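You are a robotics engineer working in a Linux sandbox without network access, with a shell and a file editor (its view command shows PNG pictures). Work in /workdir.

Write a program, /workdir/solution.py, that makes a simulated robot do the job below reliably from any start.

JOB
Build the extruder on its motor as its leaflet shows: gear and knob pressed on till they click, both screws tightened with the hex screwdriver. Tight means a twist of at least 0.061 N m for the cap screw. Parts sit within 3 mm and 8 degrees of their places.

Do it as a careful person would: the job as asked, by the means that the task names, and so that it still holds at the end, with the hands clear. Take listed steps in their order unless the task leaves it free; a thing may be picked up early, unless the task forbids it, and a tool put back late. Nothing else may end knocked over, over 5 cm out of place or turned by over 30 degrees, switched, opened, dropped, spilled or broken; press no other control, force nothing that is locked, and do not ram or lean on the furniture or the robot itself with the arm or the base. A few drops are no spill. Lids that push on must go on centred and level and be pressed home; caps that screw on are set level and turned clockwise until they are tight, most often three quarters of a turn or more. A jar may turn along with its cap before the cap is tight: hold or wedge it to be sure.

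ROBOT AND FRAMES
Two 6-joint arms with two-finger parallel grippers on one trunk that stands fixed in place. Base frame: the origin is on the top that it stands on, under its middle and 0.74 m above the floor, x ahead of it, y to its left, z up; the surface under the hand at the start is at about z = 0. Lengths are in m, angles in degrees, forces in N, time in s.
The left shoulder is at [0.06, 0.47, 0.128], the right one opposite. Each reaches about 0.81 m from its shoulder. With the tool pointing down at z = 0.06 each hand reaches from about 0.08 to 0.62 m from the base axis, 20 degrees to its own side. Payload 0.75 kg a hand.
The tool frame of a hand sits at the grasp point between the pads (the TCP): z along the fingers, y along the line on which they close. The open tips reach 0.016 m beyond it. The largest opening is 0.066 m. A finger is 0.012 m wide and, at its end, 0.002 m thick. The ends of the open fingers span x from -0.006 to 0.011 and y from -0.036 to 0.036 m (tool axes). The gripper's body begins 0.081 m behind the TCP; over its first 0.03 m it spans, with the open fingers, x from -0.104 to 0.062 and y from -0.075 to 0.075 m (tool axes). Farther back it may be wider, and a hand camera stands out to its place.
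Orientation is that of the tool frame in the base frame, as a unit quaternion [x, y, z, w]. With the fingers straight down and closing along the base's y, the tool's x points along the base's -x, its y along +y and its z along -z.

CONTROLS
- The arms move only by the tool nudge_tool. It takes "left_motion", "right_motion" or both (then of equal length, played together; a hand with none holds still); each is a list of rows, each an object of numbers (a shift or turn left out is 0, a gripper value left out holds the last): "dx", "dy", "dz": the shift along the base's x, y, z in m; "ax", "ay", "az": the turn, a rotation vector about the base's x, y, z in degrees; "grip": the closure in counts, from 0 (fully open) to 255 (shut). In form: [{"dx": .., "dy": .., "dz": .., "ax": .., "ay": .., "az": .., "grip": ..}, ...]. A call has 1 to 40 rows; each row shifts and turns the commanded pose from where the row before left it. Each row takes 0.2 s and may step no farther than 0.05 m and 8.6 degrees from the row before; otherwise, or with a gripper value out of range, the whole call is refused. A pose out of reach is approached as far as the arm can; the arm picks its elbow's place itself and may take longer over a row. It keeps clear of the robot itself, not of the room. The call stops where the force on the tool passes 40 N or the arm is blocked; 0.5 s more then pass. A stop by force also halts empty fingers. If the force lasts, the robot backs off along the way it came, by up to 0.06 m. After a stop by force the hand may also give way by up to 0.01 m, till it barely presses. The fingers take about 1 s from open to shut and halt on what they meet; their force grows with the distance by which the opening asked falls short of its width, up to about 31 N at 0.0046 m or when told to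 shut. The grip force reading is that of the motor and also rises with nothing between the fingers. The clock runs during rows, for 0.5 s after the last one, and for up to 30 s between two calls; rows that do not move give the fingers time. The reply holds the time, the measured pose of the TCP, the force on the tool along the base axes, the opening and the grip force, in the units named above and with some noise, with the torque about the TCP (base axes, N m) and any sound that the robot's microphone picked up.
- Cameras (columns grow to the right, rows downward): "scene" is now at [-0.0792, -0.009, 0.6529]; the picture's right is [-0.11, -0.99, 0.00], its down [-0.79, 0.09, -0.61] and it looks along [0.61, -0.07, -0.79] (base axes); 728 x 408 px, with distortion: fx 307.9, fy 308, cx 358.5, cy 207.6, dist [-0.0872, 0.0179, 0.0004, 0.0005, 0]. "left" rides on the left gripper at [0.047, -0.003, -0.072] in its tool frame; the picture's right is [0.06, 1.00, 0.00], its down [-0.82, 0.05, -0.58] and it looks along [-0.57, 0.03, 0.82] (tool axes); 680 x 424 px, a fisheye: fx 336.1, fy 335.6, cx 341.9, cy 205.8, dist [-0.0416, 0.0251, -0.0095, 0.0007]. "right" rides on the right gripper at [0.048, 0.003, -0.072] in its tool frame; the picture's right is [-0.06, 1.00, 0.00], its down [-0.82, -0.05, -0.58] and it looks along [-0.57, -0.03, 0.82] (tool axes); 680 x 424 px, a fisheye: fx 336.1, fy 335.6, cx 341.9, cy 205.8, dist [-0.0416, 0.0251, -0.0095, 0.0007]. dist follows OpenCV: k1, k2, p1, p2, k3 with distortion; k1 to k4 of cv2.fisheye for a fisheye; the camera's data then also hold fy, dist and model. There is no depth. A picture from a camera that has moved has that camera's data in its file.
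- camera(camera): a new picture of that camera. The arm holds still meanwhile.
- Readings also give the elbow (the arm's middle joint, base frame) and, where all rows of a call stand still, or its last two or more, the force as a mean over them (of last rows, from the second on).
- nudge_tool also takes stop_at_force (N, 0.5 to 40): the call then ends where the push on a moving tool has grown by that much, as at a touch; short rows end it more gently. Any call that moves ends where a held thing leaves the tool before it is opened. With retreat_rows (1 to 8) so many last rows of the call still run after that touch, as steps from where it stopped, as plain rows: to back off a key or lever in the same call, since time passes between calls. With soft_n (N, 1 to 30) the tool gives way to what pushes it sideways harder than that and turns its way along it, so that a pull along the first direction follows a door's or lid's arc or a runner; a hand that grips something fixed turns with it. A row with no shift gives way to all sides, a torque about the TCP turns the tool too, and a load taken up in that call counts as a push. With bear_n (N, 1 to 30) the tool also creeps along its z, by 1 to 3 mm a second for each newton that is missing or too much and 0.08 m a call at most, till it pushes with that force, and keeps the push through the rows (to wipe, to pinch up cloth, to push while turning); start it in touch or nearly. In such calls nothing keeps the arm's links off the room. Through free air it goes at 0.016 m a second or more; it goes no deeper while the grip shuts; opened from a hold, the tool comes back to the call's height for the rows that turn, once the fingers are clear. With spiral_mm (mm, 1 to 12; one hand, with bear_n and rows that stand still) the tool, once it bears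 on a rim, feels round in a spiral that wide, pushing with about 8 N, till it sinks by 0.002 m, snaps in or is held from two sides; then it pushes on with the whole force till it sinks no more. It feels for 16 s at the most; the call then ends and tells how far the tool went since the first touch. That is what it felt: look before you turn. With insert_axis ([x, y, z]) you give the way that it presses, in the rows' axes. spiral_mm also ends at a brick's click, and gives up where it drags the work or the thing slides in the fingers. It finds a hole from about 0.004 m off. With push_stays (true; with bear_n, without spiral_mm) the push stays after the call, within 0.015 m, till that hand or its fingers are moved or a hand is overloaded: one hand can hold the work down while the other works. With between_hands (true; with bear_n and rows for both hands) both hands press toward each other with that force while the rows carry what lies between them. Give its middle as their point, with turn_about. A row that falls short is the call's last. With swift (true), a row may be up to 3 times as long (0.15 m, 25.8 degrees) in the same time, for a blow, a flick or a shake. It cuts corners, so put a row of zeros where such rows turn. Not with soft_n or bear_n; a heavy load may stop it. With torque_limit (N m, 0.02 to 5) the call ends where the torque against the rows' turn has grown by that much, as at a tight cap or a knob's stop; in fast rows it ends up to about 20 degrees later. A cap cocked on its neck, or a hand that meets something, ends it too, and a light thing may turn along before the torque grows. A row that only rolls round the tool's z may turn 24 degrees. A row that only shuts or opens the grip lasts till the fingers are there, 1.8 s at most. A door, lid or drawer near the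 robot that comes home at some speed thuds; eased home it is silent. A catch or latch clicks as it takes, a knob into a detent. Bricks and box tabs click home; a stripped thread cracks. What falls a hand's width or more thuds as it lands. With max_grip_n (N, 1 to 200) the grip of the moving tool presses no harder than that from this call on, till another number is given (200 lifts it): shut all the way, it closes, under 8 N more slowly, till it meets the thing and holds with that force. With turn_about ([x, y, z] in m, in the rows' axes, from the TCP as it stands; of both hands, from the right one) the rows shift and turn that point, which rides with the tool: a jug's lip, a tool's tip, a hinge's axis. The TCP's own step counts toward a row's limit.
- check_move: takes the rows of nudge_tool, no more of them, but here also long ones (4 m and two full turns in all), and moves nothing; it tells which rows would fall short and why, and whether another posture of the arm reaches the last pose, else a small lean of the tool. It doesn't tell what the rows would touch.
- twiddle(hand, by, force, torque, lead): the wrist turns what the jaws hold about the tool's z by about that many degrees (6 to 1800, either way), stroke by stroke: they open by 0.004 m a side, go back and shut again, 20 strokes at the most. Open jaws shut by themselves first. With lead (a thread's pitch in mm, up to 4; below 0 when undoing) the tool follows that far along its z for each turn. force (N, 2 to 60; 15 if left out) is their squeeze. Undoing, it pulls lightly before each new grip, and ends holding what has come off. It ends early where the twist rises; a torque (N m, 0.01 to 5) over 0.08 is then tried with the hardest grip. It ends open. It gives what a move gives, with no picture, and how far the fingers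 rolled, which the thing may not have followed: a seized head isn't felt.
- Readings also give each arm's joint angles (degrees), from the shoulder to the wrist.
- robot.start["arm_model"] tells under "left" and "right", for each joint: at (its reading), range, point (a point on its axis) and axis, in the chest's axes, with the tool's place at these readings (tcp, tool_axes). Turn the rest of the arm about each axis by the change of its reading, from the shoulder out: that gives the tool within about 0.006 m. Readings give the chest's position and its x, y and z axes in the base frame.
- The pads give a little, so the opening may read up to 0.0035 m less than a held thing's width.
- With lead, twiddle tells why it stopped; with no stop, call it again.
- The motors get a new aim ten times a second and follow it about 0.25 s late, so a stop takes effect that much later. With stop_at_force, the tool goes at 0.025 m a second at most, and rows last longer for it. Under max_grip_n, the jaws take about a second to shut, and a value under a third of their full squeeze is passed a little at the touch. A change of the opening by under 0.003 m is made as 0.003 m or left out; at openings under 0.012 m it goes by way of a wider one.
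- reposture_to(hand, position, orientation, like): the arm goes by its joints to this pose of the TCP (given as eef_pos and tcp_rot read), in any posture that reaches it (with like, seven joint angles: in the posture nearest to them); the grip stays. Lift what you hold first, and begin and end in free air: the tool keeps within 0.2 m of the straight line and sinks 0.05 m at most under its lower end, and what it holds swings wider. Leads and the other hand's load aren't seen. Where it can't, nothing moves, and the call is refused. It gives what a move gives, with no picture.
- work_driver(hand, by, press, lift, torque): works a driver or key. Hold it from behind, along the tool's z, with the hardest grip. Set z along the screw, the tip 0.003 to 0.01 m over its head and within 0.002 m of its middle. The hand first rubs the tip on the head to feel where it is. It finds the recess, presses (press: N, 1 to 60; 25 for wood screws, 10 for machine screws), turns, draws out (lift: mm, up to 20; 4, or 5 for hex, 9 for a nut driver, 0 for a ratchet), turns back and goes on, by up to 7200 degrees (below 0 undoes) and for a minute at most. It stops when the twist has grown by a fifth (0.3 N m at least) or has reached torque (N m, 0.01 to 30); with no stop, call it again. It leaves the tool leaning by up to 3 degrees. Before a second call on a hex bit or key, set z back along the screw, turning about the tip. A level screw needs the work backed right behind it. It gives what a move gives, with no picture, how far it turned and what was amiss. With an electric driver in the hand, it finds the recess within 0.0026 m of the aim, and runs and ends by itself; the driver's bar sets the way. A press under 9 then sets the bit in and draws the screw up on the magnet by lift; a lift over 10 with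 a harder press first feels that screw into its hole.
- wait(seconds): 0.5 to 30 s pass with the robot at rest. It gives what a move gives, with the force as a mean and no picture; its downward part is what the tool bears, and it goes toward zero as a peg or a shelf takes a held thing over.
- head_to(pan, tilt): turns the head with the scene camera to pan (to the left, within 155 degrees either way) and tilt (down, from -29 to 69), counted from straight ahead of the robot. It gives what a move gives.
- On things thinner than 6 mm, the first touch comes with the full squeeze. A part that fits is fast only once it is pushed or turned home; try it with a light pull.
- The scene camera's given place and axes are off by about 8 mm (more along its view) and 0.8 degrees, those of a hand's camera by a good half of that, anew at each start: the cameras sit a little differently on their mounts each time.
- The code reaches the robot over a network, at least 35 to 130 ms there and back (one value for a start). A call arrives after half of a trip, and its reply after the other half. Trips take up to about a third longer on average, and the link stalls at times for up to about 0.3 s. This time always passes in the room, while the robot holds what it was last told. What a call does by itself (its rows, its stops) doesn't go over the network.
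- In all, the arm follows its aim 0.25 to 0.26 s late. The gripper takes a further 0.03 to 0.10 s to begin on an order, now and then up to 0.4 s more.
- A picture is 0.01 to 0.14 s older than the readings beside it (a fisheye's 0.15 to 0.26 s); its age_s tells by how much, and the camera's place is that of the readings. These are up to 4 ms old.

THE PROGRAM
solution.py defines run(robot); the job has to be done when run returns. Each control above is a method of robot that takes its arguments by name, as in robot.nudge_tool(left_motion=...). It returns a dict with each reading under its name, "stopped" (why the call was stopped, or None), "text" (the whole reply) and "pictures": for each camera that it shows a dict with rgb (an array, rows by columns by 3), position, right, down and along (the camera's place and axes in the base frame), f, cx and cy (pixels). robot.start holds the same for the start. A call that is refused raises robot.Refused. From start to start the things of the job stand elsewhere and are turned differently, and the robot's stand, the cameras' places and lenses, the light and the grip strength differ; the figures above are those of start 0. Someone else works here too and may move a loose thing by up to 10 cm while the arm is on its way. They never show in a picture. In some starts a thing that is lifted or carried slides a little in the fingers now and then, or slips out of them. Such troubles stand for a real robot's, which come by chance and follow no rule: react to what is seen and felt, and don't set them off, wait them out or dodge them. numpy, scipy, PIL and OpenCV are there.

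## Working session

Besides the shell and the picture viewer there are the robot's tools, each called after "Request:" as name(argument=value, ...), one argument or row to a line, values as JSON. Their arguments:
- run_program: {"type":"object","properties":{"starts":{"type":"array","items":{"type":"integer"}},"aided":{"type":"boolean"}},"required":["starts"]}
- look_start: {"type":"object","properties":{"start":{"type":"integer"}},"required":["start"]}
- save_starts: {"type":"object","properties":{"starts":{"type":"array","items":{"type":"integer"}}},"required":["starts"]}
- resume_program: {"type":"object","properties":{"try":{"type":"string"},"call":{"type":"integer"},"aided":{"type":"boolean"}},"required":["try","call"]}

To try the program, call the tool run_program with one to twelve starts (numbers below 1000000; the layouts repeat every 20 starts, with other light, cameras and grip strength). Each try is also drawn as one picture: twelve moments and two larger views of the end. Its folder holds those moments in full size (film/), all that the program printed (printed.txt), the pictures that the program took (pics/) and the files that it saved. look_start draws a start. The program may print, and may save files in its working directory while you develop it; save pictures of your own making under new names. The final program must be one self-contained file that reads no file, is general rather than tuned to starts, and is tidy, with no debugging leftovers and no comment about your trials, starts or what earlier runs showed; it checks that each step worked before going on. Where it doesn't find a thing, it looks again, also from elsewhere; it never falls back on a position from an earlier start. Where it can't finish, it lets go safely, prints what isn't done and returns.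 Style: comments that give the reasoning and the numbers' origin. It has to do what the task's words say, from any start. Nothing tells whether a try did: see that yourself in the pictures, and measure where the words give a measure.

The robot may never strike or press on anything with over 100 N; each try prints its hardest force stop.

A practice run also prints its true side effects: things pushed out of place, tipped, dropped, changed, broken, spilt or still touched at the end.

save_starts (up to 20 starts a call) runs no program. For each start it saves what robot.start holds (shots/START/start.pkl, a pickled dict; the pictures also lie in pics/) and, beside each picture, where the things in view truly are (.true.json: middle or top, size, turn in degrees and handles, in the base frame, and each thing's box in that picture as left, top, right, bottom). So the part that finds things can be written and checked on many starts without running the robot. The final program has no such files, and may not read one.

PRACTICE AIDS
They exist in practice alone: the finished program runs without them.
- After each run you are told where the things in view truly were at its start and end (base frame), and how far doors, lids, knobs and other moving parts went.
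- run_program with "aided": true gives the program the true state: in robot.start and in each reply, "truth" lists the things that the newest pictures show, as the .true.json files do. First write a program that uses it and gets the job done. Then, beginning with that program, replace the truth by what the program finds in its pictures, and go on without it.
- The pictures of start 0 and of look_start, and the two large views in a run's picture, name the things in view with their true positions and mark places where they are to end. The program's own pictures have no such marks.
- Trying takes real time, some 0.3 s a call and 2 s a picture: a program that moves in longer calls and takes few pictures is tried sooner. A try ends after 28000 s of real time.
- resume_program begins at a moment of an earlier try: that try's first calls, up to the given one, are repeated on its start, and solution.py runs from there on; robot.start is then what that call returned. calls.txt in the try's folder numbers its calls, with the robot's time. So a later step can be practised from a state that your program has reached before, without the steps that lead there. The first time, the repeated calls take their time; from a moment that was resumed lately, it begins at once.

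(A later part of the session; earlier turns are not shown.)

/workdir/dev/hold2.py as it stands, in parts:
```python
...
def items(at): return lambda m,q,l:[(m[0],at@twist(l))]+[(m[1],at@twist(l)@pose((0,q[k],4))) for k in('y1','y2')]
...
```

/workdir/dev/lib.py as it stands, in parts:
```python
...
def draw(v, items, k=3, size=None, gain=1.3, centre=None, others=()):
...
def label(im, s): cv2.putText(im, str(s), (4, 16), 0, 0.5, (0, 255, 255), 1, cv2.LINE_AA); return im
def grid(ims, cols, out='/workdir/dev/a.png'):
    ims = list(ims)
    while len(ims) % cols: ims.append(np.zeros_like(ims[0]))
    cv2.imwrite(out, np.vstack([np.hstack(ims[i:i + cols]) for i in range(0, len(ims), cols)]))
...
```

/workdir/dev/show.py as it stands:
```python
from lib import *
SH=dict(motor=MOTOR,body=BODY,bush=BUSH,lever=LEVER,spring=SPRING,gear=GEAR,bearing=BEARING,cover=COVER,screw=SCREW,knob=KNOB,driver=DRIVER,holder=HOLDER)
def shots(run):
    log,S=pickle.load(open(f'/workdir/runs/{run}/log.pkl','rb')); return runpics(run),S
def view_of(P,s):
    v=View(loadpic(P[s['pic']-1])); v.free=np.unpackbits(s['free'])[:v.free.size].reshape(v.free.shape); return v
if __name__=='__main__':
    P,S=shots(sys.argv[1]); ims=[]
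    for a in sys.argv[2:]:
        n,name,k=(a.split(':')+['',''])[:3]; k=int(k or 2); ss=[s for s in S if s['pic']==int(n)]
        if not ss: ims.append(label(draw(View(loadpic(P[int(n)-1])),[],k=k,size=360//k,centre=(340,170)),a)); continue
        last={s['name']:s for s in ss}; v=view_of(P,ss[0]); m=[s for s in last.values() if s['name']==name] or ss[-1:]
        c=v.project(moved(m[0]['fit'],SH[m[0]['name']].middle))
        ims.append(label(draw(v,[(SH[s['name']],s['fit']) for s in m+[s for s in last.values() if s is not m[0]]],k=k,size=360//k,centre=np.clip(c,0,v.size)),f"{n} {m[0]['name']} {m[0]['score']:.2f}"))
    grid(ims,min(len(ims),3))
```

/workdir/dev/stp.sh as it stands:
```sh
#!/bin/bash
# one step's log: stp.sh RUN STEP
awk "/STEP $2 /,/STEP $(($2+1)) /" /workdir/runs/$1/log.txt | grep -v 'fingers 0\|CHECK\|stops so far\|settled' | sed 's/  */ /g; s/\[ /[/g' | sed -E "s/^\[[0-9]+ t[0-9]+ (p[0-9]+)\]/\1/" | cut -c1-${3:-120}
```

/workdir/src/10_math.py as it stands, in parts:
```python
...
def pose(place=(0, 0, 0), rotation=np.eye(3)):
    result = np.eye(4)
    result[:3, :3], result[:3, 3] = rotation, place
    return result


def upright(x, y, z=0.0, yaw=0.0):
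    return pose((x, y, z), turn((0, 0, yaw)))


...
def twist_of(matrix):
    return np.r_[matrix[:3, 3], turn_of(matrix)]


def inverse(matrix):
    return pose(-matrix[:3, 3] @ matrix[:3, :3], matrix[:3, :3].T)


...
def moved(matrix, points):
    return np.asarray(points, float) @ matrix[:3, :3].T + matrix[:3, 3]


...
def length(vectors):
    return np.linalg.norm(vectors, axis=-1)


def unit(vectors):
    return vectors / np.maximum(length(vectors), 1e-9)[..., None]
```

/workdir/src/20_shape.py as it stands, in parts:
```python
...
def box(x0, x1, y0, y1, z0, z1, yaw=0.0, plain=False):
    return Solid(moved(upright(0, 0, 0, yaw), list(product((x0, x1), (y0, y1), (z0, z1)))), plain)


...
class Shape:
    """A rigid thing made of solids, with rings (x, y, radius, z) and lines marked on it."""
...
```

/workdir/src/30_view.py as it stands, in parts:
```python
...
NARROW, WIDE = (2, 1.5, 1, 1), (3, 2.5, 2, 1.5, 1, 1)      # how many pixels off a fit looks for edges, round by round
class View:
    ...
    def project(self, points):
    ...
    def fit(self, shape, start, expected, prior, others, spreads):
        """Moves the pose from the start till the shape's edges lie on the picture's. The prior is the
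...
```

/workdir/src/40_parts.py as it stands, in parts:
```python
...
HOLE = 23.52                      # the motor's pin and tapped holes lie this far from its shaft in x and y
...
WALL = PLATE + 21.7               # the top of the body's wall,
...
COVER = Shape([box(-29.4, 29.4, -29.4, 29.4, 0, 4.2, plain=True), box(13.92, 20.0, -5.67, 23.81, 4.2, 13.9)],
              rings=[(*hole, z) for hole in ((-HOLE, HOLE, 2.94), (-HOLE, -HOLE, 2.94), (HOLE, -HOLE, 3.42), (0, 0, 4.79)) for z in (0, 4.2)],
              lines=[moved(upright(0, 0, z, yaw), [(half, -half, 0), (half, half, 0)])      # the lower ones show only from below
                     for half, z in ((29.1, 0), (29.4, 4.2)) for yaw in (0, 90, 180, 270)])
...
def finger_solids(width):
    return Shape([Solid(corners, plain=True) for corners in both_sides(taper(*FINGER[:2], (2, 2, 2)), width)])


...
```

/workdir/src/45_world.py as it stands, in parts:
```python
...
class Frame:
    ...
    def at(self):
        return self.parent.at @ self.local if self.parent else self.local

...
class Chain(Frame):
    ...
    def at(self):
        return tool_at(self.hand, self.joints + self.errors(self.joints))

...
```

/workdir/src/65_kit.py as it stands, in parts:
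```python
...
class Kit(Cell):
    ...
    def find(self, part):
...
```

View /workdir/dev/a.png

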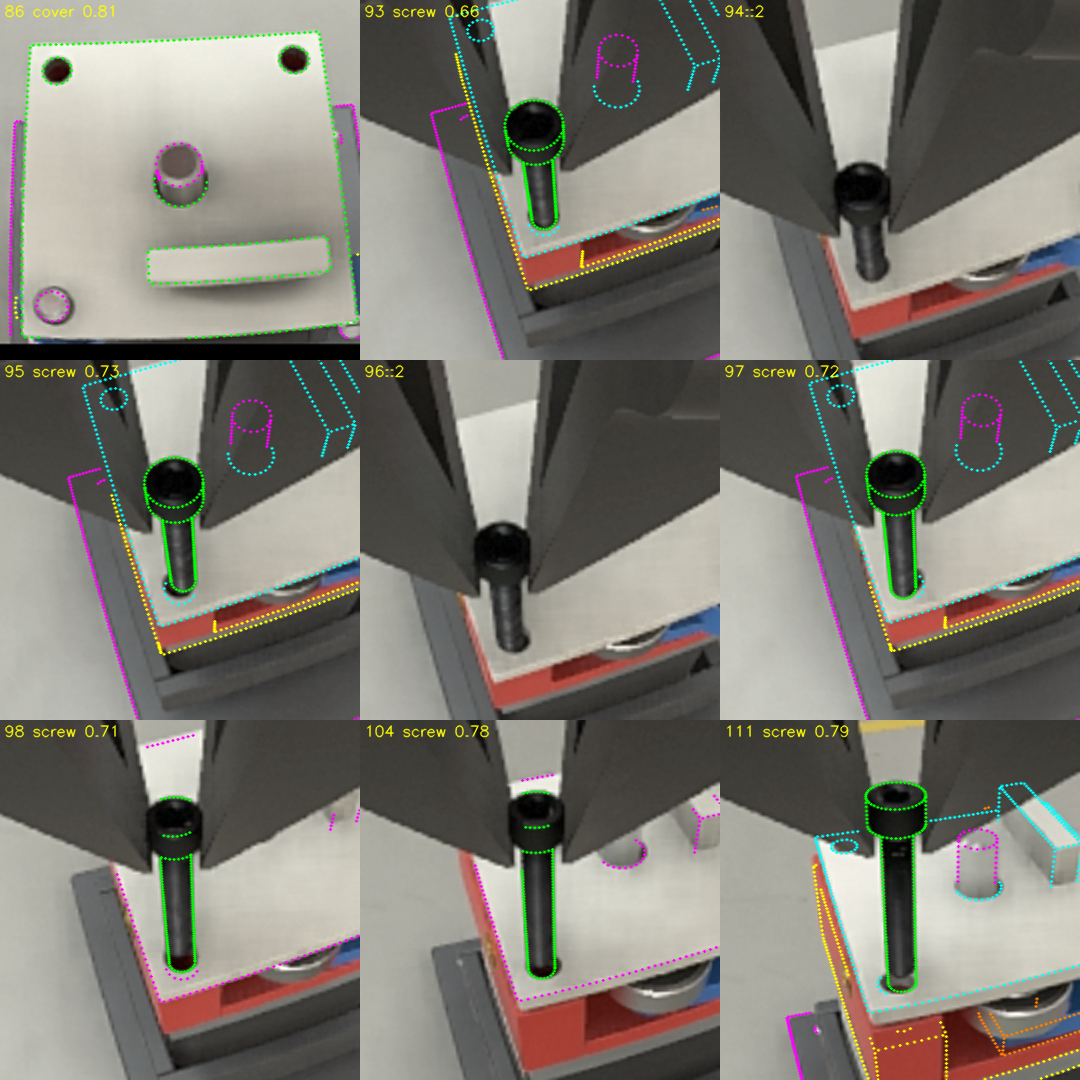

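```bash
cd /workdir; ls runs | sed 's/_.*//' | uniq -c | tail -16 | tr '\n' ' '; echo; for r in runs/03[3-8]_* runs/044_*; do [ -f $r/log.txt ] || continue; n=$(basename $r); echo -n "$n: "; for s in 9 10; do dev/stp.sh $n $s 200 | grep "lowered" | sed -E 's/.*lowered \[//; s/\]//' | awk '{printf "%.0f ", $3}'; echo -n "| "; done; echo; done; cd dev; python3 - <<'EOF'
from show import *
P,S=shots('044_start537')
for s in [S[-1], [s for s in S if s['pic']==111][-1]]:
    a=s['all']; m=inverse(a['motor'])
    for k in ('body','cover','lever','bearing','spring','gear'): print(k, twist_of(m@a[k]).round(2))
EOF
```

```text
      1 029       1 030       1 031       1 032      12 033       2 034       6 035      12 036      12 037      12 038       1 039       1 040      12 041       1 042       1 043      12 044 
033_start20: | 4 | 
033_start21: | 2 | 
033_start22: | | 
033_start23: | 3 | 
033_start25: | 1 | 
033_start27: | | 
033_start29: | | 
033_start30: | | 
033_start31: | 2 | 
033_start34: | 5 | 
033_start37: | 5 | 
033_start44: | 4 | 
034_start20: | | 
034_start25: | | 
035_start22: 2 | 2 | 
035_start27: | | 
035_start29: 2 | 2 | 
035_start30: 2 | 2 | 
035_start44: 21 26 26 2 | 3 | 
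035_start46: 26 3 | 3 | 
036_start22: | | 
036_start27: 22 27 26 22 27 26 2 | 3 | 
036_start29: | | 
036_start45: 3 | 4 | 
036_start46: 3 | 3 | 
036_start48: 4 | 4 | 
036_start52: 2 | 3 | 
036_start53: 3 | 3 | 
036_start55: 4 | 3 | 
036_start56: 3 | 3 | 
036_start58: 4 | 3 | 
036_start59: | | 
037_start22: 2 | 26 26 26 4 | 
037_start29: 22 26 22 26 1 | 2 | 
037_start52: 4 | 4 | 
037_start56: 4 | 4 | 
037_start58: 3 | 4 | 
037_start59: 27 3 | 3 | 
037_start62: 2 | 3 | 
037_start67: 4 | 3 | 
037_start70: 3 | 3 | 
037_start72: 2 | 2 | 
037_start75: 26 4 | 3 | 
037_start79: 3 | 4 | 
038_start16: 1 | 3 | 
038_start18: | | 
038_start40: 3 | 26 26 4 | 
038_start41: 3 | 27 3 | 
038_start43: 3 | 3 | 
038_start47: 1 | 4 | 
038_start54: 4 | 3 | 
038_start57: 3 | 26 22 3 | 
038_start66: 1 | 4 | 
038_start68: 3 | 20 27 26 26 26 26 4 | 
038_start71: 3 | 3 | 
038_start73: 4 | 4 | 
044_start410: 2 | 4 | 
044_start431: 4 | 3 | 
044_start452: 4 | 3 | 
044_start473: 3 | 3 | 
044_start495: 2 | 27 4 | 
044_start516: 3 | 3 | 
044_start537: 22 22 27 26 26 26 26 27 26 26 | | 
044_start558: 27 26 27 22 26 4 | 3 | 
044_start564: 4 | 3 | 
044_start587: 2 | 3 | 
044_start601: 3 | 3 | 
044_start629: 26 4 | 4 | 
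body [-0.28 -3.28 59.94  0.14 -0.56 -0.65]
cover [ 0.36  0.16 82.    0.04  0.27 -1.74]
lever [ 23.8  -22.63  66.39  -0.28  -0.09   5.97]
bearing [  0.31 -22.34  72.51  -0.29  -0.08   5.97]
spring [  4.37  17.94  70.65  -0.87  12.24 178.15]
gear [-0.  -0.  67.2  0.   0.   0. ]
body [-0.27 -3.28 59.94  0.14 -0.56 -0.63]
cover [ 0.38  0.14 81.99  0.02  0.3  -1.71]
lever [ 23.66 -22.66  66.37  -0.25  -0.09   2.82]
bearing [  0.23 -21.09  72.49  -0.26  -0.08   2.82]
spring [  4.37  17.94  70.65  -0.87  12.24 178.16]
gear [ 0.  -0.  67.2  0.   0.   0. ]
```

```bash
cd /workdir; dev/stp.sh 044_start537 9 150 | grep "p9[2-7] see motor"; cd dev; python3 - <<'EOF'
from show import *
P,S=shots('044_start537')
ims=[]
for n in (92,93,95):
    ss=[s for s in S if s['pic']==n]; last={s['name']:s for s in ss}; v=view_of(P,ss[0])
    c=v.project(moved(last['screw']['fit'],(0,0,0)))+(15,0)
    ims.append(label(draw(v,[],k=4,size=105,centre=c),str(n)))
for n in (92,93,95):
    ss=[s for s in S if s['pic']==n]; last={s['name']:s for s in ss}; v=view_of(P,ss[0])
    c=v.project(moved(last['screw']['fit'],(0,0,0)))+(15,0)
    ims.append(label(draw(v,[(SH[k],last[k]['fit']) for k in ('screw','cover','body')],k=4,size=105,centre=c),str(n)))
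grid(ims,3)
EOF
```

```text
p92 see motor 0.85 335 m 0.00 [-0.31 -0.06 -0.03 -0.11 0.06 -0.03] 0.0s
p93 see motor 0.85 264 m 0.00 [0.16 -0.08 -0.14 -0.15 -0.06 -0.06] 0.0s
p95 see motor 0.84 228 m 0.00 [-0.29 0.25 0.07 0.06 0.04 0.06] 0.0s
p97 see motor 0.84 230 m 0.00 [0.08 0.04 0.29 -0.01 -0.08 0.04] 0.0s
```

View /workdir/dev/a.png

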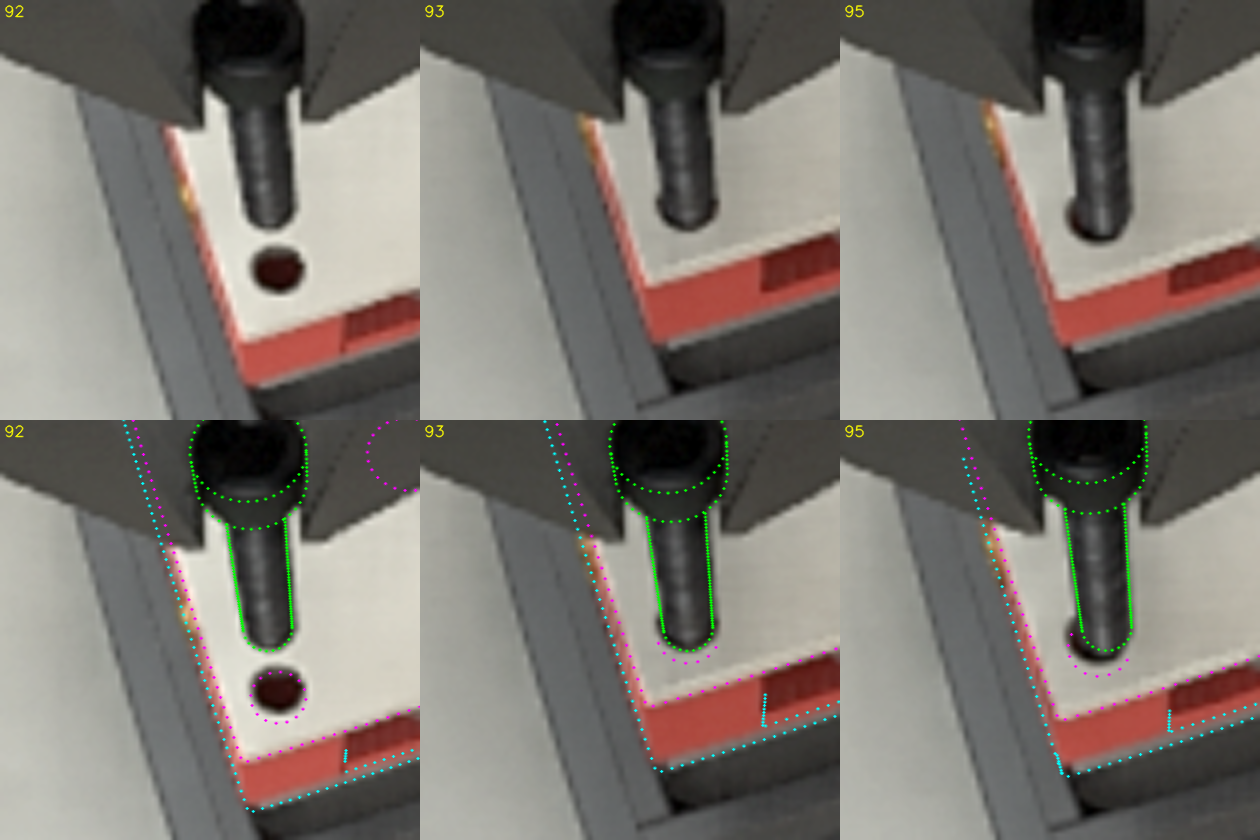

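```bash
cd /workdir/dev; cat lib.py | head -40; cat > cov1.py <<'EOF'
from show import *
import glob, os
holes=[(*hole, z) for hole in ((-HOLE, HOLE, 2.94), (-HOLE, -HOLE, 2.94), (HOLE, -HOLE, 3.42), (0, 0, 4.79)) for z in (0, 4.2)]
C2=Shape([box(-29.4, 29.4, -29.4, 29.4, 0, 4.2), box(13.92, 20.0, -5.67, 23.81, 4.2, 13.9)], rings=holes)
prior=np.diag(1/np.square([0.6,0.6,0.3,0.3,0.3,1.0]))
rows=[]
for run in sorted(glob.glob('/workdir/runs/044_*'))+['/workdir/runs/038_start68','/workdir/runs/037_start29','/workdir/runs/036_start27']:
    run=os.path.basename(run); P,S=shots(run); done=set()
    for s in S:
        if s['name']!='cover' or s['scene'] or s['pic'] in done or s['score']<0.5: continue
        done.add(s['pic']); a=s['all']
        kind='held' if 'cover' in s['held'] else 'seated' if 'cover' in a and (s['camera']@s['fit'])[2,3]>70 else 'table'
        if kind=='seated' and s['held']: kind+='+'+s['held'][0]
        v=view_of(P,s); others=[(SH[k],at) for k,at in a.items() if k!='cover']+[(finger_solids(32),t) for t in s['tips']]
        f=[v.find(sh,[s['fit']],prior,0,others) for sh in (COVER,C2)]
        g=v.fit(C2,s['fit'],s['fit'],prior,others,WIDE)
        to=unit(inverse(s['fit'])[:3,3]*(1,1,0)); d=twist_of(inverse(f[0].at)@g.at)
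        rows.append((run,s['pic'],kind,f[0].score,f[1].score,g.score,f[0].count,g.count,d[:3]@to,d[2],d[5]))
pickle.dump(rows,open('/tmp/cov.pkl','wb'))
for kind in sorted({r[2] for r in rows}):
    x=np.array([r[3:] for r in rows if r[2]==kind]); print(kind,len(x)); 
    for q in (5,50,95): print('   ',q,np.percentile(x,q,axis=0).round(2))
for r in rows:
    if abs(r[8])>0.45: print(r[0],r[1],r[2],np.round(r[3:],2))
EOF
python3 cov1.py
```

```text
import glob, json, pickle, sys, os, time
for f in sorted(glob.glob('/workdir/src/*.py')):
    exec(compile(open(f).read(), f, 'exec'))
np.set_printoptions(precision=2, suppress=True, linewidth=180)
def loadpic(path):
    path = path.replace('.png', '')
    d = json.load(open(path + '.json')); d['rgb'] = cv2.imread(path + '.png')[..., ::-1].copy(); return d
def runpics(run): return [f for f in sorted(glob.glob(f'/workdir/runs/{run}/pics/*.png'), key=lambda f: int(os.path.basename(f).split('_')[0])) if not os.path.basename(f).startswith('000')]
def draw(v, items, k=3, size=None, gain=1.3, centre=None, others=()):
    pts = [v.outline(s, at, [o for o in list(items) + list(others) if o[1] is not at])[1] for s, at in items]
    allp = np.concatenate(pts) if pts else np.zeros((0, 2))
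    c = centre if centre is not None else ((allp.min(0) + allp.max(0)) / 2 if len(allp) else v.centre)
    size = size or 480 // k
    o = np.round(np.array(c) - size / 2).astype(int)
    im = cv2.copyMakeBorder(v.rgb, 400, 400, 400, 400, cv2.BORDER_CONSTANT)[o[1] + 400:o[1] + 400 + size, o[0] + 400:o[0] + 400 + size]
    im = cv2.resize((255 * (im / 255.) ** (1 / gain)).astype(np.uint8), None, fx=k, fy=k, interpolation=cv2.INTER_CUBIC)
    for p, col in zip(pts, [(0, 255, 0), (255, 0, 255), (0, 255, 255), (255, 255, 0), (255, 128, 0)] * 4):
        for q in p: cv2.circle(im, tuple(np.round(((q - o + 0.5) * k - 0.5) * 16).astype(int)), 14, col, -1, cv2.LINE_AA, 4)
    return np.ascontiguousarray(im[::-1, ::-1, ::-1] if v.fisheye else im[..., ::-1])
def label(im, s): cv2.putText(im, str(s), (4, 16), 0, 0.5, (0, 255, 255), 1, cv2.LINE_AA); return im
def grid(ims, cols, out='/workdir/dev/a.png'):
    ims = list(ims)
    while len(ims) % cols: ims.append(np.zeros_like(ims[0]))
    cv2.imwrite(out, np.vstack([np.hstack(ims[i:i + cols]) for i in range(0, len(ims), cols)]))
def pri(*s): return np.diag(1/np.square(np.array(s,float)))
VERBOSE=[0]
def note(*a):
    if VERBOSE[0]: print('   ',*(f'{x:.2f}' if isinstance(x,float) else x for x in a))
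held 50
    5 [  0.45   0.48   0.49 191.   191.    -0.17  -0.08  -0.08]
    50 [  0.69   0.69   0.69 243.   243.    -0.    -0.    -0.  ]
    95 [  0.8    0.81   0.81 286.   335.     0.     0.     0.02]
seated 104
    5 [  0.57   0.53   0.54 127.35 127.35  -0.45  -0.33  -0.1 ]
    50 [  0.7    0.71   0.71 271.5  278.5   -0.    -0.    -0.  ]
    95 [  0.81   0.82   0.82 325.   368.85   0.     0.01   0.06]
seated+driver 267
    5 [  0.73   0.71   0.72 141.3  140.3   -0.41  -0.14  -0.09]
    50 [  0.79   0.79   0.79 210.   210.    -0.    -0.    -0.  ]
    95 [  0.85   0.85   0.85 287.   303.4    0.     0.01   0.05]
seated+knob 44
    5 [  0.59   0.57   0.58 125.   127.15  -0.01  -0.01  -0.02]
    50 [  0.79   0.79   0.79 137.   139.5   -0.    -0.    -0.  ]
    95 [  0.88   0.87   0.87 177.4  186.1    0.     0.     0.01]
seated+screw 112
    5 [  0.55   0.51   0.51 110.55 110.55  -0.78  -0.31  -0.09]
    50 [  0.67   0.6    0.61 154.   185.5   -0.01  -0.01   0.  ]
    95 [  0.8    0.8    0.8  245.35 288.35   0.02   0.01   0.33]
table 66
    5 [  0.7    0.65   0.65 218.5  231.25  -0.14  -0.15  -0.05]
    50 [  0.8    0.78   0.78 290.   299.5   -0.    -0.     0.  ]
    95 [  0.84   0.83   0.83 352.   407.     0.     0.     0.05]
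044_start410 91 seated [  0.67   0.54   0.57 319.   358.    -0.6   -0.45  -0.2 ]
044_start452 98 seated+screw [  0.74   0.75   0.75 243.   274.    -0.57  -0.35  -0.09]
044_start452 101 seated [  0.68   0.7    0.74 256.   334.    -0.55  -0.17   0.17]
044_start452 107 seated+driver [  0.78   0.81   0.81 171.   172.    -0.56   0.02  -0.22]
044_start473 88 seated+screw [  0.7    0.71   0.67 140.   143.    -0.62  -0.2    0.07]
044_start473 91 seated [  0.67   0.59   0.61 320.   368.    -0.62  -0.5   -0.16]
044_start495 106 seated+driver [  0.82   0.69   0.79 143.   134.    -0.46   0.01  -0.01]
044_start516 102 seated+driver [  0.69   0.7    0.69 200.   194.    -0.62  -0.01   0.02]
044_start537 100 seated+screw [  0.6    0.6    0.59 169.   213.    -0.8   -0.29   0.22]
044_start537 102 seated+screw [  0.64   0.57   0.59 185.   229.    -0.87  -0.27   0.17]
044_start537 103 seated+screw [  0.64   0.52   0.56 199.   231.    -0.47  -0.03   0.6 ]
044_start537 104 seated+screw [  0.61   0.55   0.6  184.   225.    -0.91  -0.27   0.15]
044_start537 105 seated+screw [  0.63   0.53   0.6  198.   253.    -0.85  -0.3    0.38]
044_start537 106 seated+screw [  0.65   0.58   0.63 199.   236.    -0.97  -0.3    0.13]
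044_start537 107 seated+screw [  0.66   0.58   0.58 207.   252.    -0.59  -0.37   0.14]
044_start537 109 seated+screw [  0.72   0.64   0.65 244.   295.    -0.76  -0.46   0.01]
044_start537 111 seated+screw [  0.7    0.63   0.63 234.   279.    -0.75  -0.46   0.04]
044_start537 112 seated+screw [  0.7    0.62   0.63 239.   290.    -0.71  -0.37  -0.08]
044_start558 86 seated+screw [  0.73   0.6    0.67 171.   177.    -0.46  -0.1   -0.02]
044_start558 114 seated+driver [  0.8    0.79   0.79 186.   183.    -0.48  -0.02   0.01]
044_start564 98 seated+screw [  0.73   0.68   0.67 148.   164.    -0.62  -0.26  -0.19]
044_start564 101 seated [  0.71   0.64   0.66 321.   340.    -0.55  -0.44   0.  ]
044_start564 116 seated+driver [  0.78   0.78   0.78 176.   162.    -0.49  -0.02  -0.06]
044_start587 94 seated [  0.67   0.51   0.54 326.   391.    -0.45  -0.33  -0.1 ]
044_start601 101 seated+screw [  0.78   0.47   0.66 146.   167.    -0.65  -0.27  -0.09]
044_start601 104 seated [  0.71   0.6    0.63 320.   355.    -0.77  -0.67  -0.07]
044_start629 117 seated+driver [  0.71   0.71   0.71 188.   186.    -0.49  -0.05  -0.08]
044_start629 119 seated+driver [  0.77   0.73   0.74 180.   178.    -0.48  -0.05  -0.21]
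038_start68 106 seated+screw [  0.71   0.7    0.73 228.   272.    -0.54  -0.17  -0.  ]
038_start68 112 seated+screw [  0.72   0.69   0.71 231.   248.    -0.84  -0.32  -0.24]
037_start29 147 seated+screw [  0.59   0.52   0.56 243.   302.    -0.67  -0.24   0.03]
037_start29 165 seated+driver [  0.76   0.69   0.71 200.   196.    -0.46  -0.04  -0.  ]
037_start29 167 seated+driver [  0.76   0.72   0.73 185.   178.    -0.58  -0.     0.01]
036_start27 126 seated+screw [  0.67   0.51   0.52 115.   168.    -0.62  -0.16  -1.02]
```

```bash
cd /workdir/dev; cat > cov2.py <<'EOF'
from show import *
import glob, os
holes=[(*hole, z) for hole in ((-HOLE, HOLE, 2.94), (-HOLE, -HOLE, 2.94), (HOLE, -HOLE, 3.42), (0, 0, 4.79)) for z in (0, 4.2)]
C2=Shape([box(-29.4, 29.4, -29.4, 29.4, 0, 4.2), box(13.92, 20.0, -5.67, 23.81, 4.2, 13.9)], rings=holes)
prior=np.diag(1/np.square([0.5,0.5,0.3,0.3,0.3,1.2]))
rows=[]
for run in sorted(glob.glob('/workdir/runs/044_*')+glob.glob('/workdir/runs/038_*')+glob.glob('/workdir/runs/037_*')):
    run=os.path.basename(run); P,S=shots(run); done=set(); n=0
    for s in S:
        if s['name']!='cover' or s['scene'] or s['pic'] in done or s['held']!=['screw']: continue
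        done.add(s['pic']); a=s['all']; n+=1
        if n>4 or 'cover' not in a or (s['camera']@a['cover'])[2,3]<70: continue
        start=a['motor']@pose((0,0,WALL))
        v=view_of(P,s); others=[(SH[k],at) for k,at in a.items() if k!='cover']
        to=unit(inverse(start)[:3,3]*(1,1,0)); r=[]
        for sh in (COVER,C2):
            f=v.find(sh,[start],prior,0,others); h=(inverse(start)@f.at@pose((-HOLE,-HOLE,4.2)))[:3,3]-(-HOLE,-HOLE,4.2)
            r+=[f.score,h@to,h[2]]
        rows.append((run,s['pic'],*r))
x=np.array([r[2:] for r in rows])
for q in (5,25,50,75,95): print('   ',q,np.percentile(x,q,axis=0).round(2))
for r in rows:
    if abs(r[3]-r[6])>0.3 or abs(r[6])>0.7: print(r[0],r[1],np.round(r[2:],2))
EOF
python3 cov2.py
```

```text
    5 [ 0.45 -0.12 -0.15  0.48 -0.27 -0.17]
    25 [ 0.54  0.13 -0.05  0.54 -0.03 -0.06]
    50 [0.62 0.44 0.02 0.59 0.2  0.03]
    75 [0.7  0.66 0.1  0.66 0.45 0.1 ]
    95 [0.81 1.02 0.23 0.81 0.81 0.22]
037_start22 144 [ 0.75  0.63  0.1   0.66 -0.02  0.13]
037_start22 145 [ 0.62  0.78 -0.03  0.54 -0.1   0.12]
037_start22 153 [ 0.65  0.87 -0.2   0.65  0.86 -0.2 ]
037_start52 120 [ 0.6   1.28 -0.28  0.69  1.37 -0.21]
037_start52 121 [ 0.54  0.64 -0.02  0.65  0.76  0.08]
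037_start56 102 [ 0.59  0.36  0.01  0.56 -0.51  0.01]
037_start56 103 [ 0.52  0.57 -0.05  0.5  -0.47 -0.04]
037_start58 129 [0.68 0.53 0.08 0.66 0.2  0.07]
037_start58 130 [0.62 0.68 0.05 0.58 0.23 0.04]
037_start59 106 [ 0.71  0.45  0.05  0.73 -0.14  0.08]
037_start59 107 [ 0.65  0.69 -0.05  0.52 -0.04 -0.04]
037_start59 108 [ 0.62  0.49 -0.04  0.51 -0.28  0.06]
037_start62 127 [ 0.72  0.77 -0.05  0.72  0.77 -0.05]
037_start67 113 [ 0.64  1.02 -0.04  0.54  0.08  0.01]
037_start67 114 [ 0.55  0.27  0.04  0.51 -0.1  -0.01]
037_start70 122 [ 0.72  0.44  0.07  0.59 -0.16  0.06]
037_start70 123 [ 0.6   0.66  0.06  0.53 -0.17 -0.01]
037_start72 133 [ 0.72  2.1  -0.1   0.72  1.95 -0.05]
037_start75 112 [ 0.76  1.03 -0.    0.64  0.35  0.01]
037_start75 115 [ 0.47  0.65 -0.05  0.57  0.82 -0.07]
037_start79 118 [0.66 0.76 0.07 0.54 0.13 0.09]
037_start79 119 [0.61 1.01 0.05 0.52 0.24 0.05]
038_start40 93 [0.65 0.83 0.02 0.62 0.12 0.1 ]
038_start41 100 [0.71 0.69 0.01 0.61 0.02 0.01]
038_start41 101 [ 0.64  0.77 -0.11  0.53 -0.33  0.  ]
038_start41 109 [ 0.66  0.61  0.1   0.65  0.29 -0.18]
038_start41 110 [ 0.64  0.38  0.12  0.62  0.02 -0.22]
038_start47 91 [ 0.66  0.97 -0.03  0.62  0.54 -0.01]
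038_start54 96 [0.67 0.91 0.07 0.61 0.41 0.  ]
038_start57 101 [ 0.7   0.48  0.06  0.66 -0.02 -0.19]
038_start68 90 [0.63 0.76 0.01 0.61 0.39 0.01]
038_start68 99 [0.81 0.86 0.2  0.81 0.85 0.19]
038_start73 93 [ 0.63  1.3  -0.06  0.53  0.26  0.07]
044_start410 88 [ 0.68  0.63  0.01  0.58 -0.07  0.07]
044_start410 89 [ 0.6   0.74 -0.06  0.53 -0.12  0.01]
044_start452 98 [0.68 0.97 0.13 0.74 0.94 0.16]
044_start473 88 [ 0.65  1.14 -0.06  0.7   0.47  0.02]
044_start473 97 [ 0.71  1.13 -0.18  0.71  1.14 -0.17]
044_start495 86 [ 0.7   0.83 -0.1   0.59  0.   -0.06]
044_start516 84 [0.6  0.74 0.07 0.61 0.74 0.02]
044_start516 85 [0.56 0.69 0.01 0.57 0.81 0.04]
044_start537 92 [ 0.7   0.75 -0.02  0.63 -0.12  0.03]
044_start537 97 [ 0.47  0.69 -0.02  0.59  0.8  -0.06]
044_start558 88 [ 0.57  0.53  0.05  0.52 -0.04  0.15]
044_start564 98 [ 0.66  0.54  0.02  0.6  -0.11  0.07]
044_start564 99 [ 0.61  0.84 -0.1   0.54  0.03  0.05]
044_start587 91 [0.67 0.59 0.04 0.6  0.13 0.06]
044_start587 92 [0.6  0.64 0.03 0.5  0.16 0.05]
044_start601 101 [ 0.73  1.28 -0.08  0.64  0.5  -0.12]
```

```bash
cd /workdir/dev; cat > cov3.py <<'EOF'
from show import *
import glob, os
holes=[(*hole, z) for hole in ((-HOLE, HOLE, 2.94), (-HOLE, -HOLE, 2.94), (HOLE, -HOLE, 3.42), (0, 0, 4.79)) for z in (0, 4.2)]
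mk=lambda cls: cls([box(-29.4, 29.4, -29.4, 29.4, 0, 4.2), box(13.92, 20.0, -5.67, 23.81, 4.2, 13.9)], rings=holes)
class NoFold(Shape):
    def edges(self, eye):
        p,a,seen,fold=super().edges(eye); return p,a,seen&~(fold&(np.abs(p[:,:2]).max(1)>29)),fold
C2,C3=mk(Shape),mk(NoFold)
prior=np.diag(1/np.square([0.5,0.5,0.3,0.3,0.3,1.2]))
rows=[]
for run in sorted(glob.glob('/workdir/runs/044_*')+glob.glob('/workdir/runs/038_*')+glob.glob('/workdir/runs/037_*')):
    run=os.path.basename(run); P,S=shots(run); done=set(); n=0
    for s in S:
        if s['name']!='cover' or s['scene'] or s['pic'] in done or s['held']!=['screw']: continue
        done.add(s['pic']); a=s['all']; n+=1
        if n>4 or 'cover' not in a or (s['camera']@a['cover'])[2,3]<70: continue
        m=[t for t in S if t['pic']==s['pic'] and t['name']=='motor']
        if not m: continue
        start=m[-1]['fit']@pose((0,0,WALL))
        v=view_of(P,s); others=[(SH[k],at) for k,at in a.items() if k!='cover']
        to=unit(inverse(start)[:3,3]*(1,1,0)); r=[]
        for sh in (COVER,C2,C3):
            for e in (0,0.6,-0.6):
                f=v.find(sh,[start@pose(e*to)],prior,0,others); h=(inverse(start)@f.at@pose((-HOLE,-HOLE,4.2)))[:3,3]-(-HOLE,-HOLE,4.2)
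                r+=[f.score]*(e==0)+[h@to]
        rows.append((run,s['pic'],*r))
x=np.array([r[2:] for r in rows])
for q in (2,5,25,50,75,95): print('   ',q,np.percentile(x,q,axis=0).round(2))
for r in rows:
    if abs(r[11]-r[7])>0.3 or abs(r[11])>0.7: print(r[0],r[1],np.round(r[2:],2))
EOF
python3 cov3.py
```

```text
    2 [ 0.38 -0.42 -0.3  -0.64  0.44 -0.45 -0.3  -0.66  0.45 -0.57 -0.39 -0.69]
    5 [ 0.44 -0.3  -0.1  -0.53  0.48 -0.33 -0.12 -0.61  0.5  -0.48 -0.36 -0.66]
    25 [ 0.55  0.05  0.32 -0.26  0.54 -0.08  0.17 -0.29  0.66 -0.27 -0.14 -0.4 ]
    50 [ 0.62  0.36  0.64 -0.01  0.6   0.14  0.4  -0.09  0.74 -0.04  0.1  -0.19]
    75 [0.7  0.58 0.9  0.33 0.67 0.38 0.65 0.12 0.82 0.22 0.34 0.05]
    95 [0.82 0.96 1.21 0.58 0.82 0.78 1.03 0.56 0.86 0.68 0.8  0.51]
037_start22 153 [ 0.65  0.87  0.98 -0.36  0.65  0.86  0.98 -0.37  0.65  0.86  0.98 -0.37]
037_start52 111 [ 0.59  0.41  0.46  0.37  0.55  0.37  0.45  0.08  0.6  -0.35 -0.23 -0.47]
037_start52 112 [ 0.49  0.48  0.55 -0.14  0.48  0.24  0.3  -0.57  0.5  -0.54 -0.33 -0.7 ]
037_start52 120 [0.59 0.61 0.79 0.43 0.69 0.78 0.86 0.69 0.74 0.75 0.83 0.66]
037_start58 129 [ 0.68  0.48  0.51  0.45  0.66  0.15  0.19  0.12  0.75 -0.38 -0.32 -0.45]
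037_start58 130 [ 0.62  0.56  0.61  0.5   0.58  0.13  0.6   0.05  0.66 -0.35 -0.18 -0.5 ]
037_start59 109 [ 0.48  0.36  0.54 -0.27  0.56  0.32  0.39 -0.15  0.79 -0.03  0.13 -0.2 ]
037_start72 133 [0.7  1.42 1.59 1.19 0.72 1.37 1.46 1.3  0.73 1.17 1.29 1.05]
037_start79 118 [ 0.7   0.65  0.71  0.58  0.56  0.03  0.57 -0.01  0.75 -0.29 -0.2  -0.39]
037_start79 119 [ 0.62  0.88  0.91 -0.48  0.51  0.1   0.8  -0.46  0.77 -0.23 -0.14 -0.38]
038_start16 87 [ 0.61  0.58  0.61 -0.39  0.62  0.57  0.58 -0.44  0.69 -0.37 -0.24 -0.48]
038_start16 88 [ 0.6   0.52  0.57 -0.66  0.6   0.49  0.54 -0.67  0.64 -0.61 -0.36 -0.69]
038_start41 100 [ 0.72  0.5   0.54  0.44  0.58  0.36  0.6  -0.21  0.76 -0.46 -0.4  -0.56]
038_start43 88 [ 0.79  0.14  0.21  0.07  0.74  0.01  0.72 -0.04  0.81 -0.37 -0.25 -0.48]
038_start47 91 [ 0.67  0.93  0.96  0.9   0.62  0.51  0.54  0.47  0.71 -0.03  0.07 -0.11]
038_start47 92 [ 0.59  0.85  0.89 -0.45  0.55  0.4   0.48 -0.29  0.69 -0.2  -0.12 -0.28]
038_start54 96 [0.58 0.59 1.14 0.33 0.61 0.39 0.44 0.31 0.85 0.07 0.16 0.  ]
038_start57 102 [ 0.61  0.27  0.53 -0.09  0.57  0.22  0.44 -0.09  0.62 -0.09  0.14 -0.3 ]
038_start68 90 [ 0.64  0.63  0.67  0.58  0.62  0.28  0.61 -0.16  0.69 -0.23 -0.14 -0.3 ]
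038_start68 99 [0.8  0.81 0.9  0.7  0.8  0.79 0.88 0.7  0.83 0.72 0.79 0.63]
044_start410 89 [ 0.6   0.73  0.77 -0.18  0.53 -0.13  0.63 -0.17  0.79 -0.45 -0.14 -0.54]
044_start431 108 [ 0.73  0.25  0.29  0.2   0.73  0.22  0.25  0.17  0.81 -0.5  -0.3  -0.6 ]
044_start431 109 [ 0.68  0.41  0.46 -0.52  0.65  0.4   0.4  -0.6   0.74 -0.47  0.06 -0.56]
044_start431 118 [ 0.71 -0.31  0.37 -0.44  0.71 -0.29  0.33 -0.4   0.74  0.09  0.22 -0.04]
044_start452 90 [ 0.63  0.56  0.61 -0.62  0.57  0.55  0.61 -0.64  0.77 -0.46 -0.49 -0.66]
044_start452 98 [0.67 0.82 1.03 0.57 0.73 0.85 0.97 0.72 0.8  0.82 0.92 0.7 ]
044_start473 97 [ 0.71  1.13  1.22 -0.19  0.71  1.14  1.22 -0.2   0.71  1.14  1.22 -0.2 ]
044_start516 84 [ 0.63  0.75  0.81 -0.07  0.64  0.75  0.8  -0.17  0.68 -0.1   0.04 -0.25]
044_start537 97 [0.49 0.76 0.94 0.22 0.6  0.83 0.91 0.75 0.82 0.73 0.82 0.63]
044_start558 86 [ 0.7   0.4   0.43  0.36  0.56  0.33  0.84 -0.12  0.78 -0.63  0.59 -0.69]
044_start558 87 [ 0.61  0.32  0.37  0.27  0.54  0.33  0.38 -0.29  0.63 -0.69  0.44 -0.86]
044_start564 99 [ 0.62  0.85  0.91 -0.23  0.54  0.03  0.11 -0.1   0.79 -0.33 -0.22 -0.4 ]
044_start587 91 [ 0.67  0.5   0.54  0.46  0.6   0.05  0.56  0.01  0.68 -0.47 -0.36 -0.57]
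044_start587 92 [ 0.6   0.59  0.64 -0.48  0.53  0.58  0.63 -0.78  0.65 -0.56 -0.36 -0.64]
044_start629 90 [ 0.66  0.19  0.28  0.12  0.64  0.13  0.2   0.07  0.73 -0.33 -0.22 -0.41]
044_start629 93 [ 0.56  0.75  0.83 -0.17  0.51  0.68  0.75 -0.24  0.76 -0.05  0.1  -0.17]
```

```bash
cd /workdir/dev; cat > cov4.py <<'EOF'
from show import *
import glob, os
holes=[(*hole, z) for hole in ((-HOLE, HOLE, 2.94), (-HOLE, -HOLE, 2.94), (HOLE, -HOLE, 3.42), (0, 0, 4.79)) for z in (0, 4.2)]
mk=lambda cls: cls([box(-29.4, 29.4, -29.4, 29.4, 0, 4.2), box(13.92, 20.0, -5.67, 23.81, 4.2, 13.9)], rings=holes)
class NoFold(Shape):
    def edges(self, eye):
        p,a,seen,fold=super().edges(eye); return p,a,seen&~(fold&(np.abs(p[:,:2]).max(1)>29)),fold
class NoFold2(Shape):
    def edges(self, eye):
        p,a,seen,fold=super().edges(eye); return p,a,seen&~fold,fold
C3,C4=mk(NoFold),mk(NoFold2)
prior=np.diag(1/np.square([0.6,0.6,0.6,0.5,0.5,1.2]))
rows=[]
for run in sorted(glob.glob('/workdir/runs/044_*')+glob.glob('/workdir/runs/040_*')+glob.glob('/workdir/runs/037_*')):
    run=os.path.basename(run); P,S=shots(run); best={}
    for s in S:
        if s['name']=='cover' and not s['scene'] and s['score']>=max(0.5,best.get(s['pic'],{'score':0})['score']): best[s['pic']]=s
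    for s in best.values():
        a=s['all']; at=s['camera']@s['fit']
        kind='held' if 'cover' in s['held'] else 'seated' if 'cover' in a and at[2,3]>70 else 'table' if at[2,2]>0.99 else 'tipped'
        if kind=='seated' and s['held']: kind+='+'+s['held'][0]
        if kind=='seated+driver' and s['pic']%4: continue
        v=view_of(P,s); others=[(SH[k],at) for k,at in a.items() if k!='cover']+[(finger_solids(32),t) for t in s['tips']]
        f=[v.find(sh,[s['fit']],prior,0,others) for sh in (COVER,C3,C4)]
        wrong=[max(v.find(sh,[s['fit']@upright(0,0,0,y)],prior,0,others).score for y in (90,180,270)) for sh in (COVER,C3,C4)] if kind=='table' else [0,0,0]
        d=[twist_of(inverse(f[0].at)@g.at) for g in f[1:]]
        rows.append((run,s['pic'],kind,*[g.score for g in f],*[g.score-w for g,w in zip(f,wrong)],*[length(e[:3]) for e in d],*[length(e[3:]) for e in d]))
for kind in sorted({r[2] for r in rows}):
    x=np.array([r[3:] for r in rows if r[2]==kind]); print(kind,len(x)); 
    for q in (0,5,50,95): print('   ',q,np.percentile(x,q,axis=0).round(2))
EOF
python3 cov4.py
```

```text
held 92
    0 [0.41 0.42 0.41 0.41 0.42 0.41 0.   0.   0.   0.  ]
    5 [0.42 0.47 0.47 0.42 0.47 0.47 0.   0.01 0.   0.02]
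    50 [0.67 0.68 0.7  0.67 0.68 0.7  0.01 0.05 0.01 0.1 ]
    95 [0.79 0.8  0.82 0.79 0.8  0.82 0.4  0.44 0.35 0.37]
seated 180
    0 [0.52 0.46 0.45 0.52 0.46 0.45 0.   0.   0.   0.  ]
    5 [0.56 0.57 0.58 0.56 0.57 0.58 0.   0.01 0.   0.01]
    50 [0.69 0.72 0.74 0.69 0.72 0.74 0.21 0.21 0.17 0.2 ]
    95 [0.81 0.81 0.83 0.81 0.81 0.83 1.55 1.54 0.89 0.87]
seated+driver 101
    0 [0.68 0.65 0.66 0.68 0.65 0.66 0.   0.   0.   0.  ]
    5 [0.72 0.72 0.71 0.72 0.72 0.71 0.   0.   0.   0.  ]
    50 [0.79 0.79 0.8  0.79 0.79 0.8  0.01 0.09 0.01 0.13]
    95 [0.84 0.84 0.85 0.84 0.84 0.85 0.73 0.73 0.26 0.24]
seated+knob 66
    0 [0.49 0.36 0.36 0.49 0.36 0.36 0.   0.   0.   0.  ]
    5 [0.62 0.5  0.51 0.62 0.5  0.51 0.   0.01 0.   0.01]
    50 [0.75 0.67 0.67 0.75 0.67 0.67 0.26 0.25 0.09 0.08]
    95 [0.88 0.85 0.85 0.88 0.85 0.85 0.6  0.6  0.27 0.27]
seated+screw 132
    0 [0.5  0.32 0.32 0.5  0.32 0.32 0.   0.   0.   0.  ]
    5 [0.55 0.38 0.36 0.55 0.38 0.36 0.   0.   0.   0.  ]
    50 [0.69 0.72 0.73 0.69 0.72 0.73 0.82 0.74 0.42 0.39]
    95 [0.81 0.85 0.85 0.81 0.85 0.85 1.49 1.49 0.81 0.81]
table 119
    0 [ 0.59  0.57  0.58  0.   -0.06 -0.04  0.    0.    0.    0.02]
    5 [0.66 0.61 0.64 0.03 0.02 0.02 0.   0.01 0.   0.04]
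    50 [0.78 0.77 0.78 0.13 0.13 0.09 0.05 0.08 0.05 0.17]
    95 [0.84 0.83 0.85 0.18 0.19 0.14 0.53 0.61 0.43 0.49]
tipped 10
    0 [0.57 0.62 0.62 0.57 0.62 0.62 0.04 0.04 0.19 0.19]
    5 [0.58 0.64 0.64 0.58 0.64 0.64 0.22 0.22 0.19 0.19]
    50 [0.64 0.74 0.74 0.64 0.74 0.74 0.74 0.74 0.24 0.24]
    95 [0.7  0.83 0.83 0.7  0.83 0.83 1.45 1.45 0.62 0.62]
```

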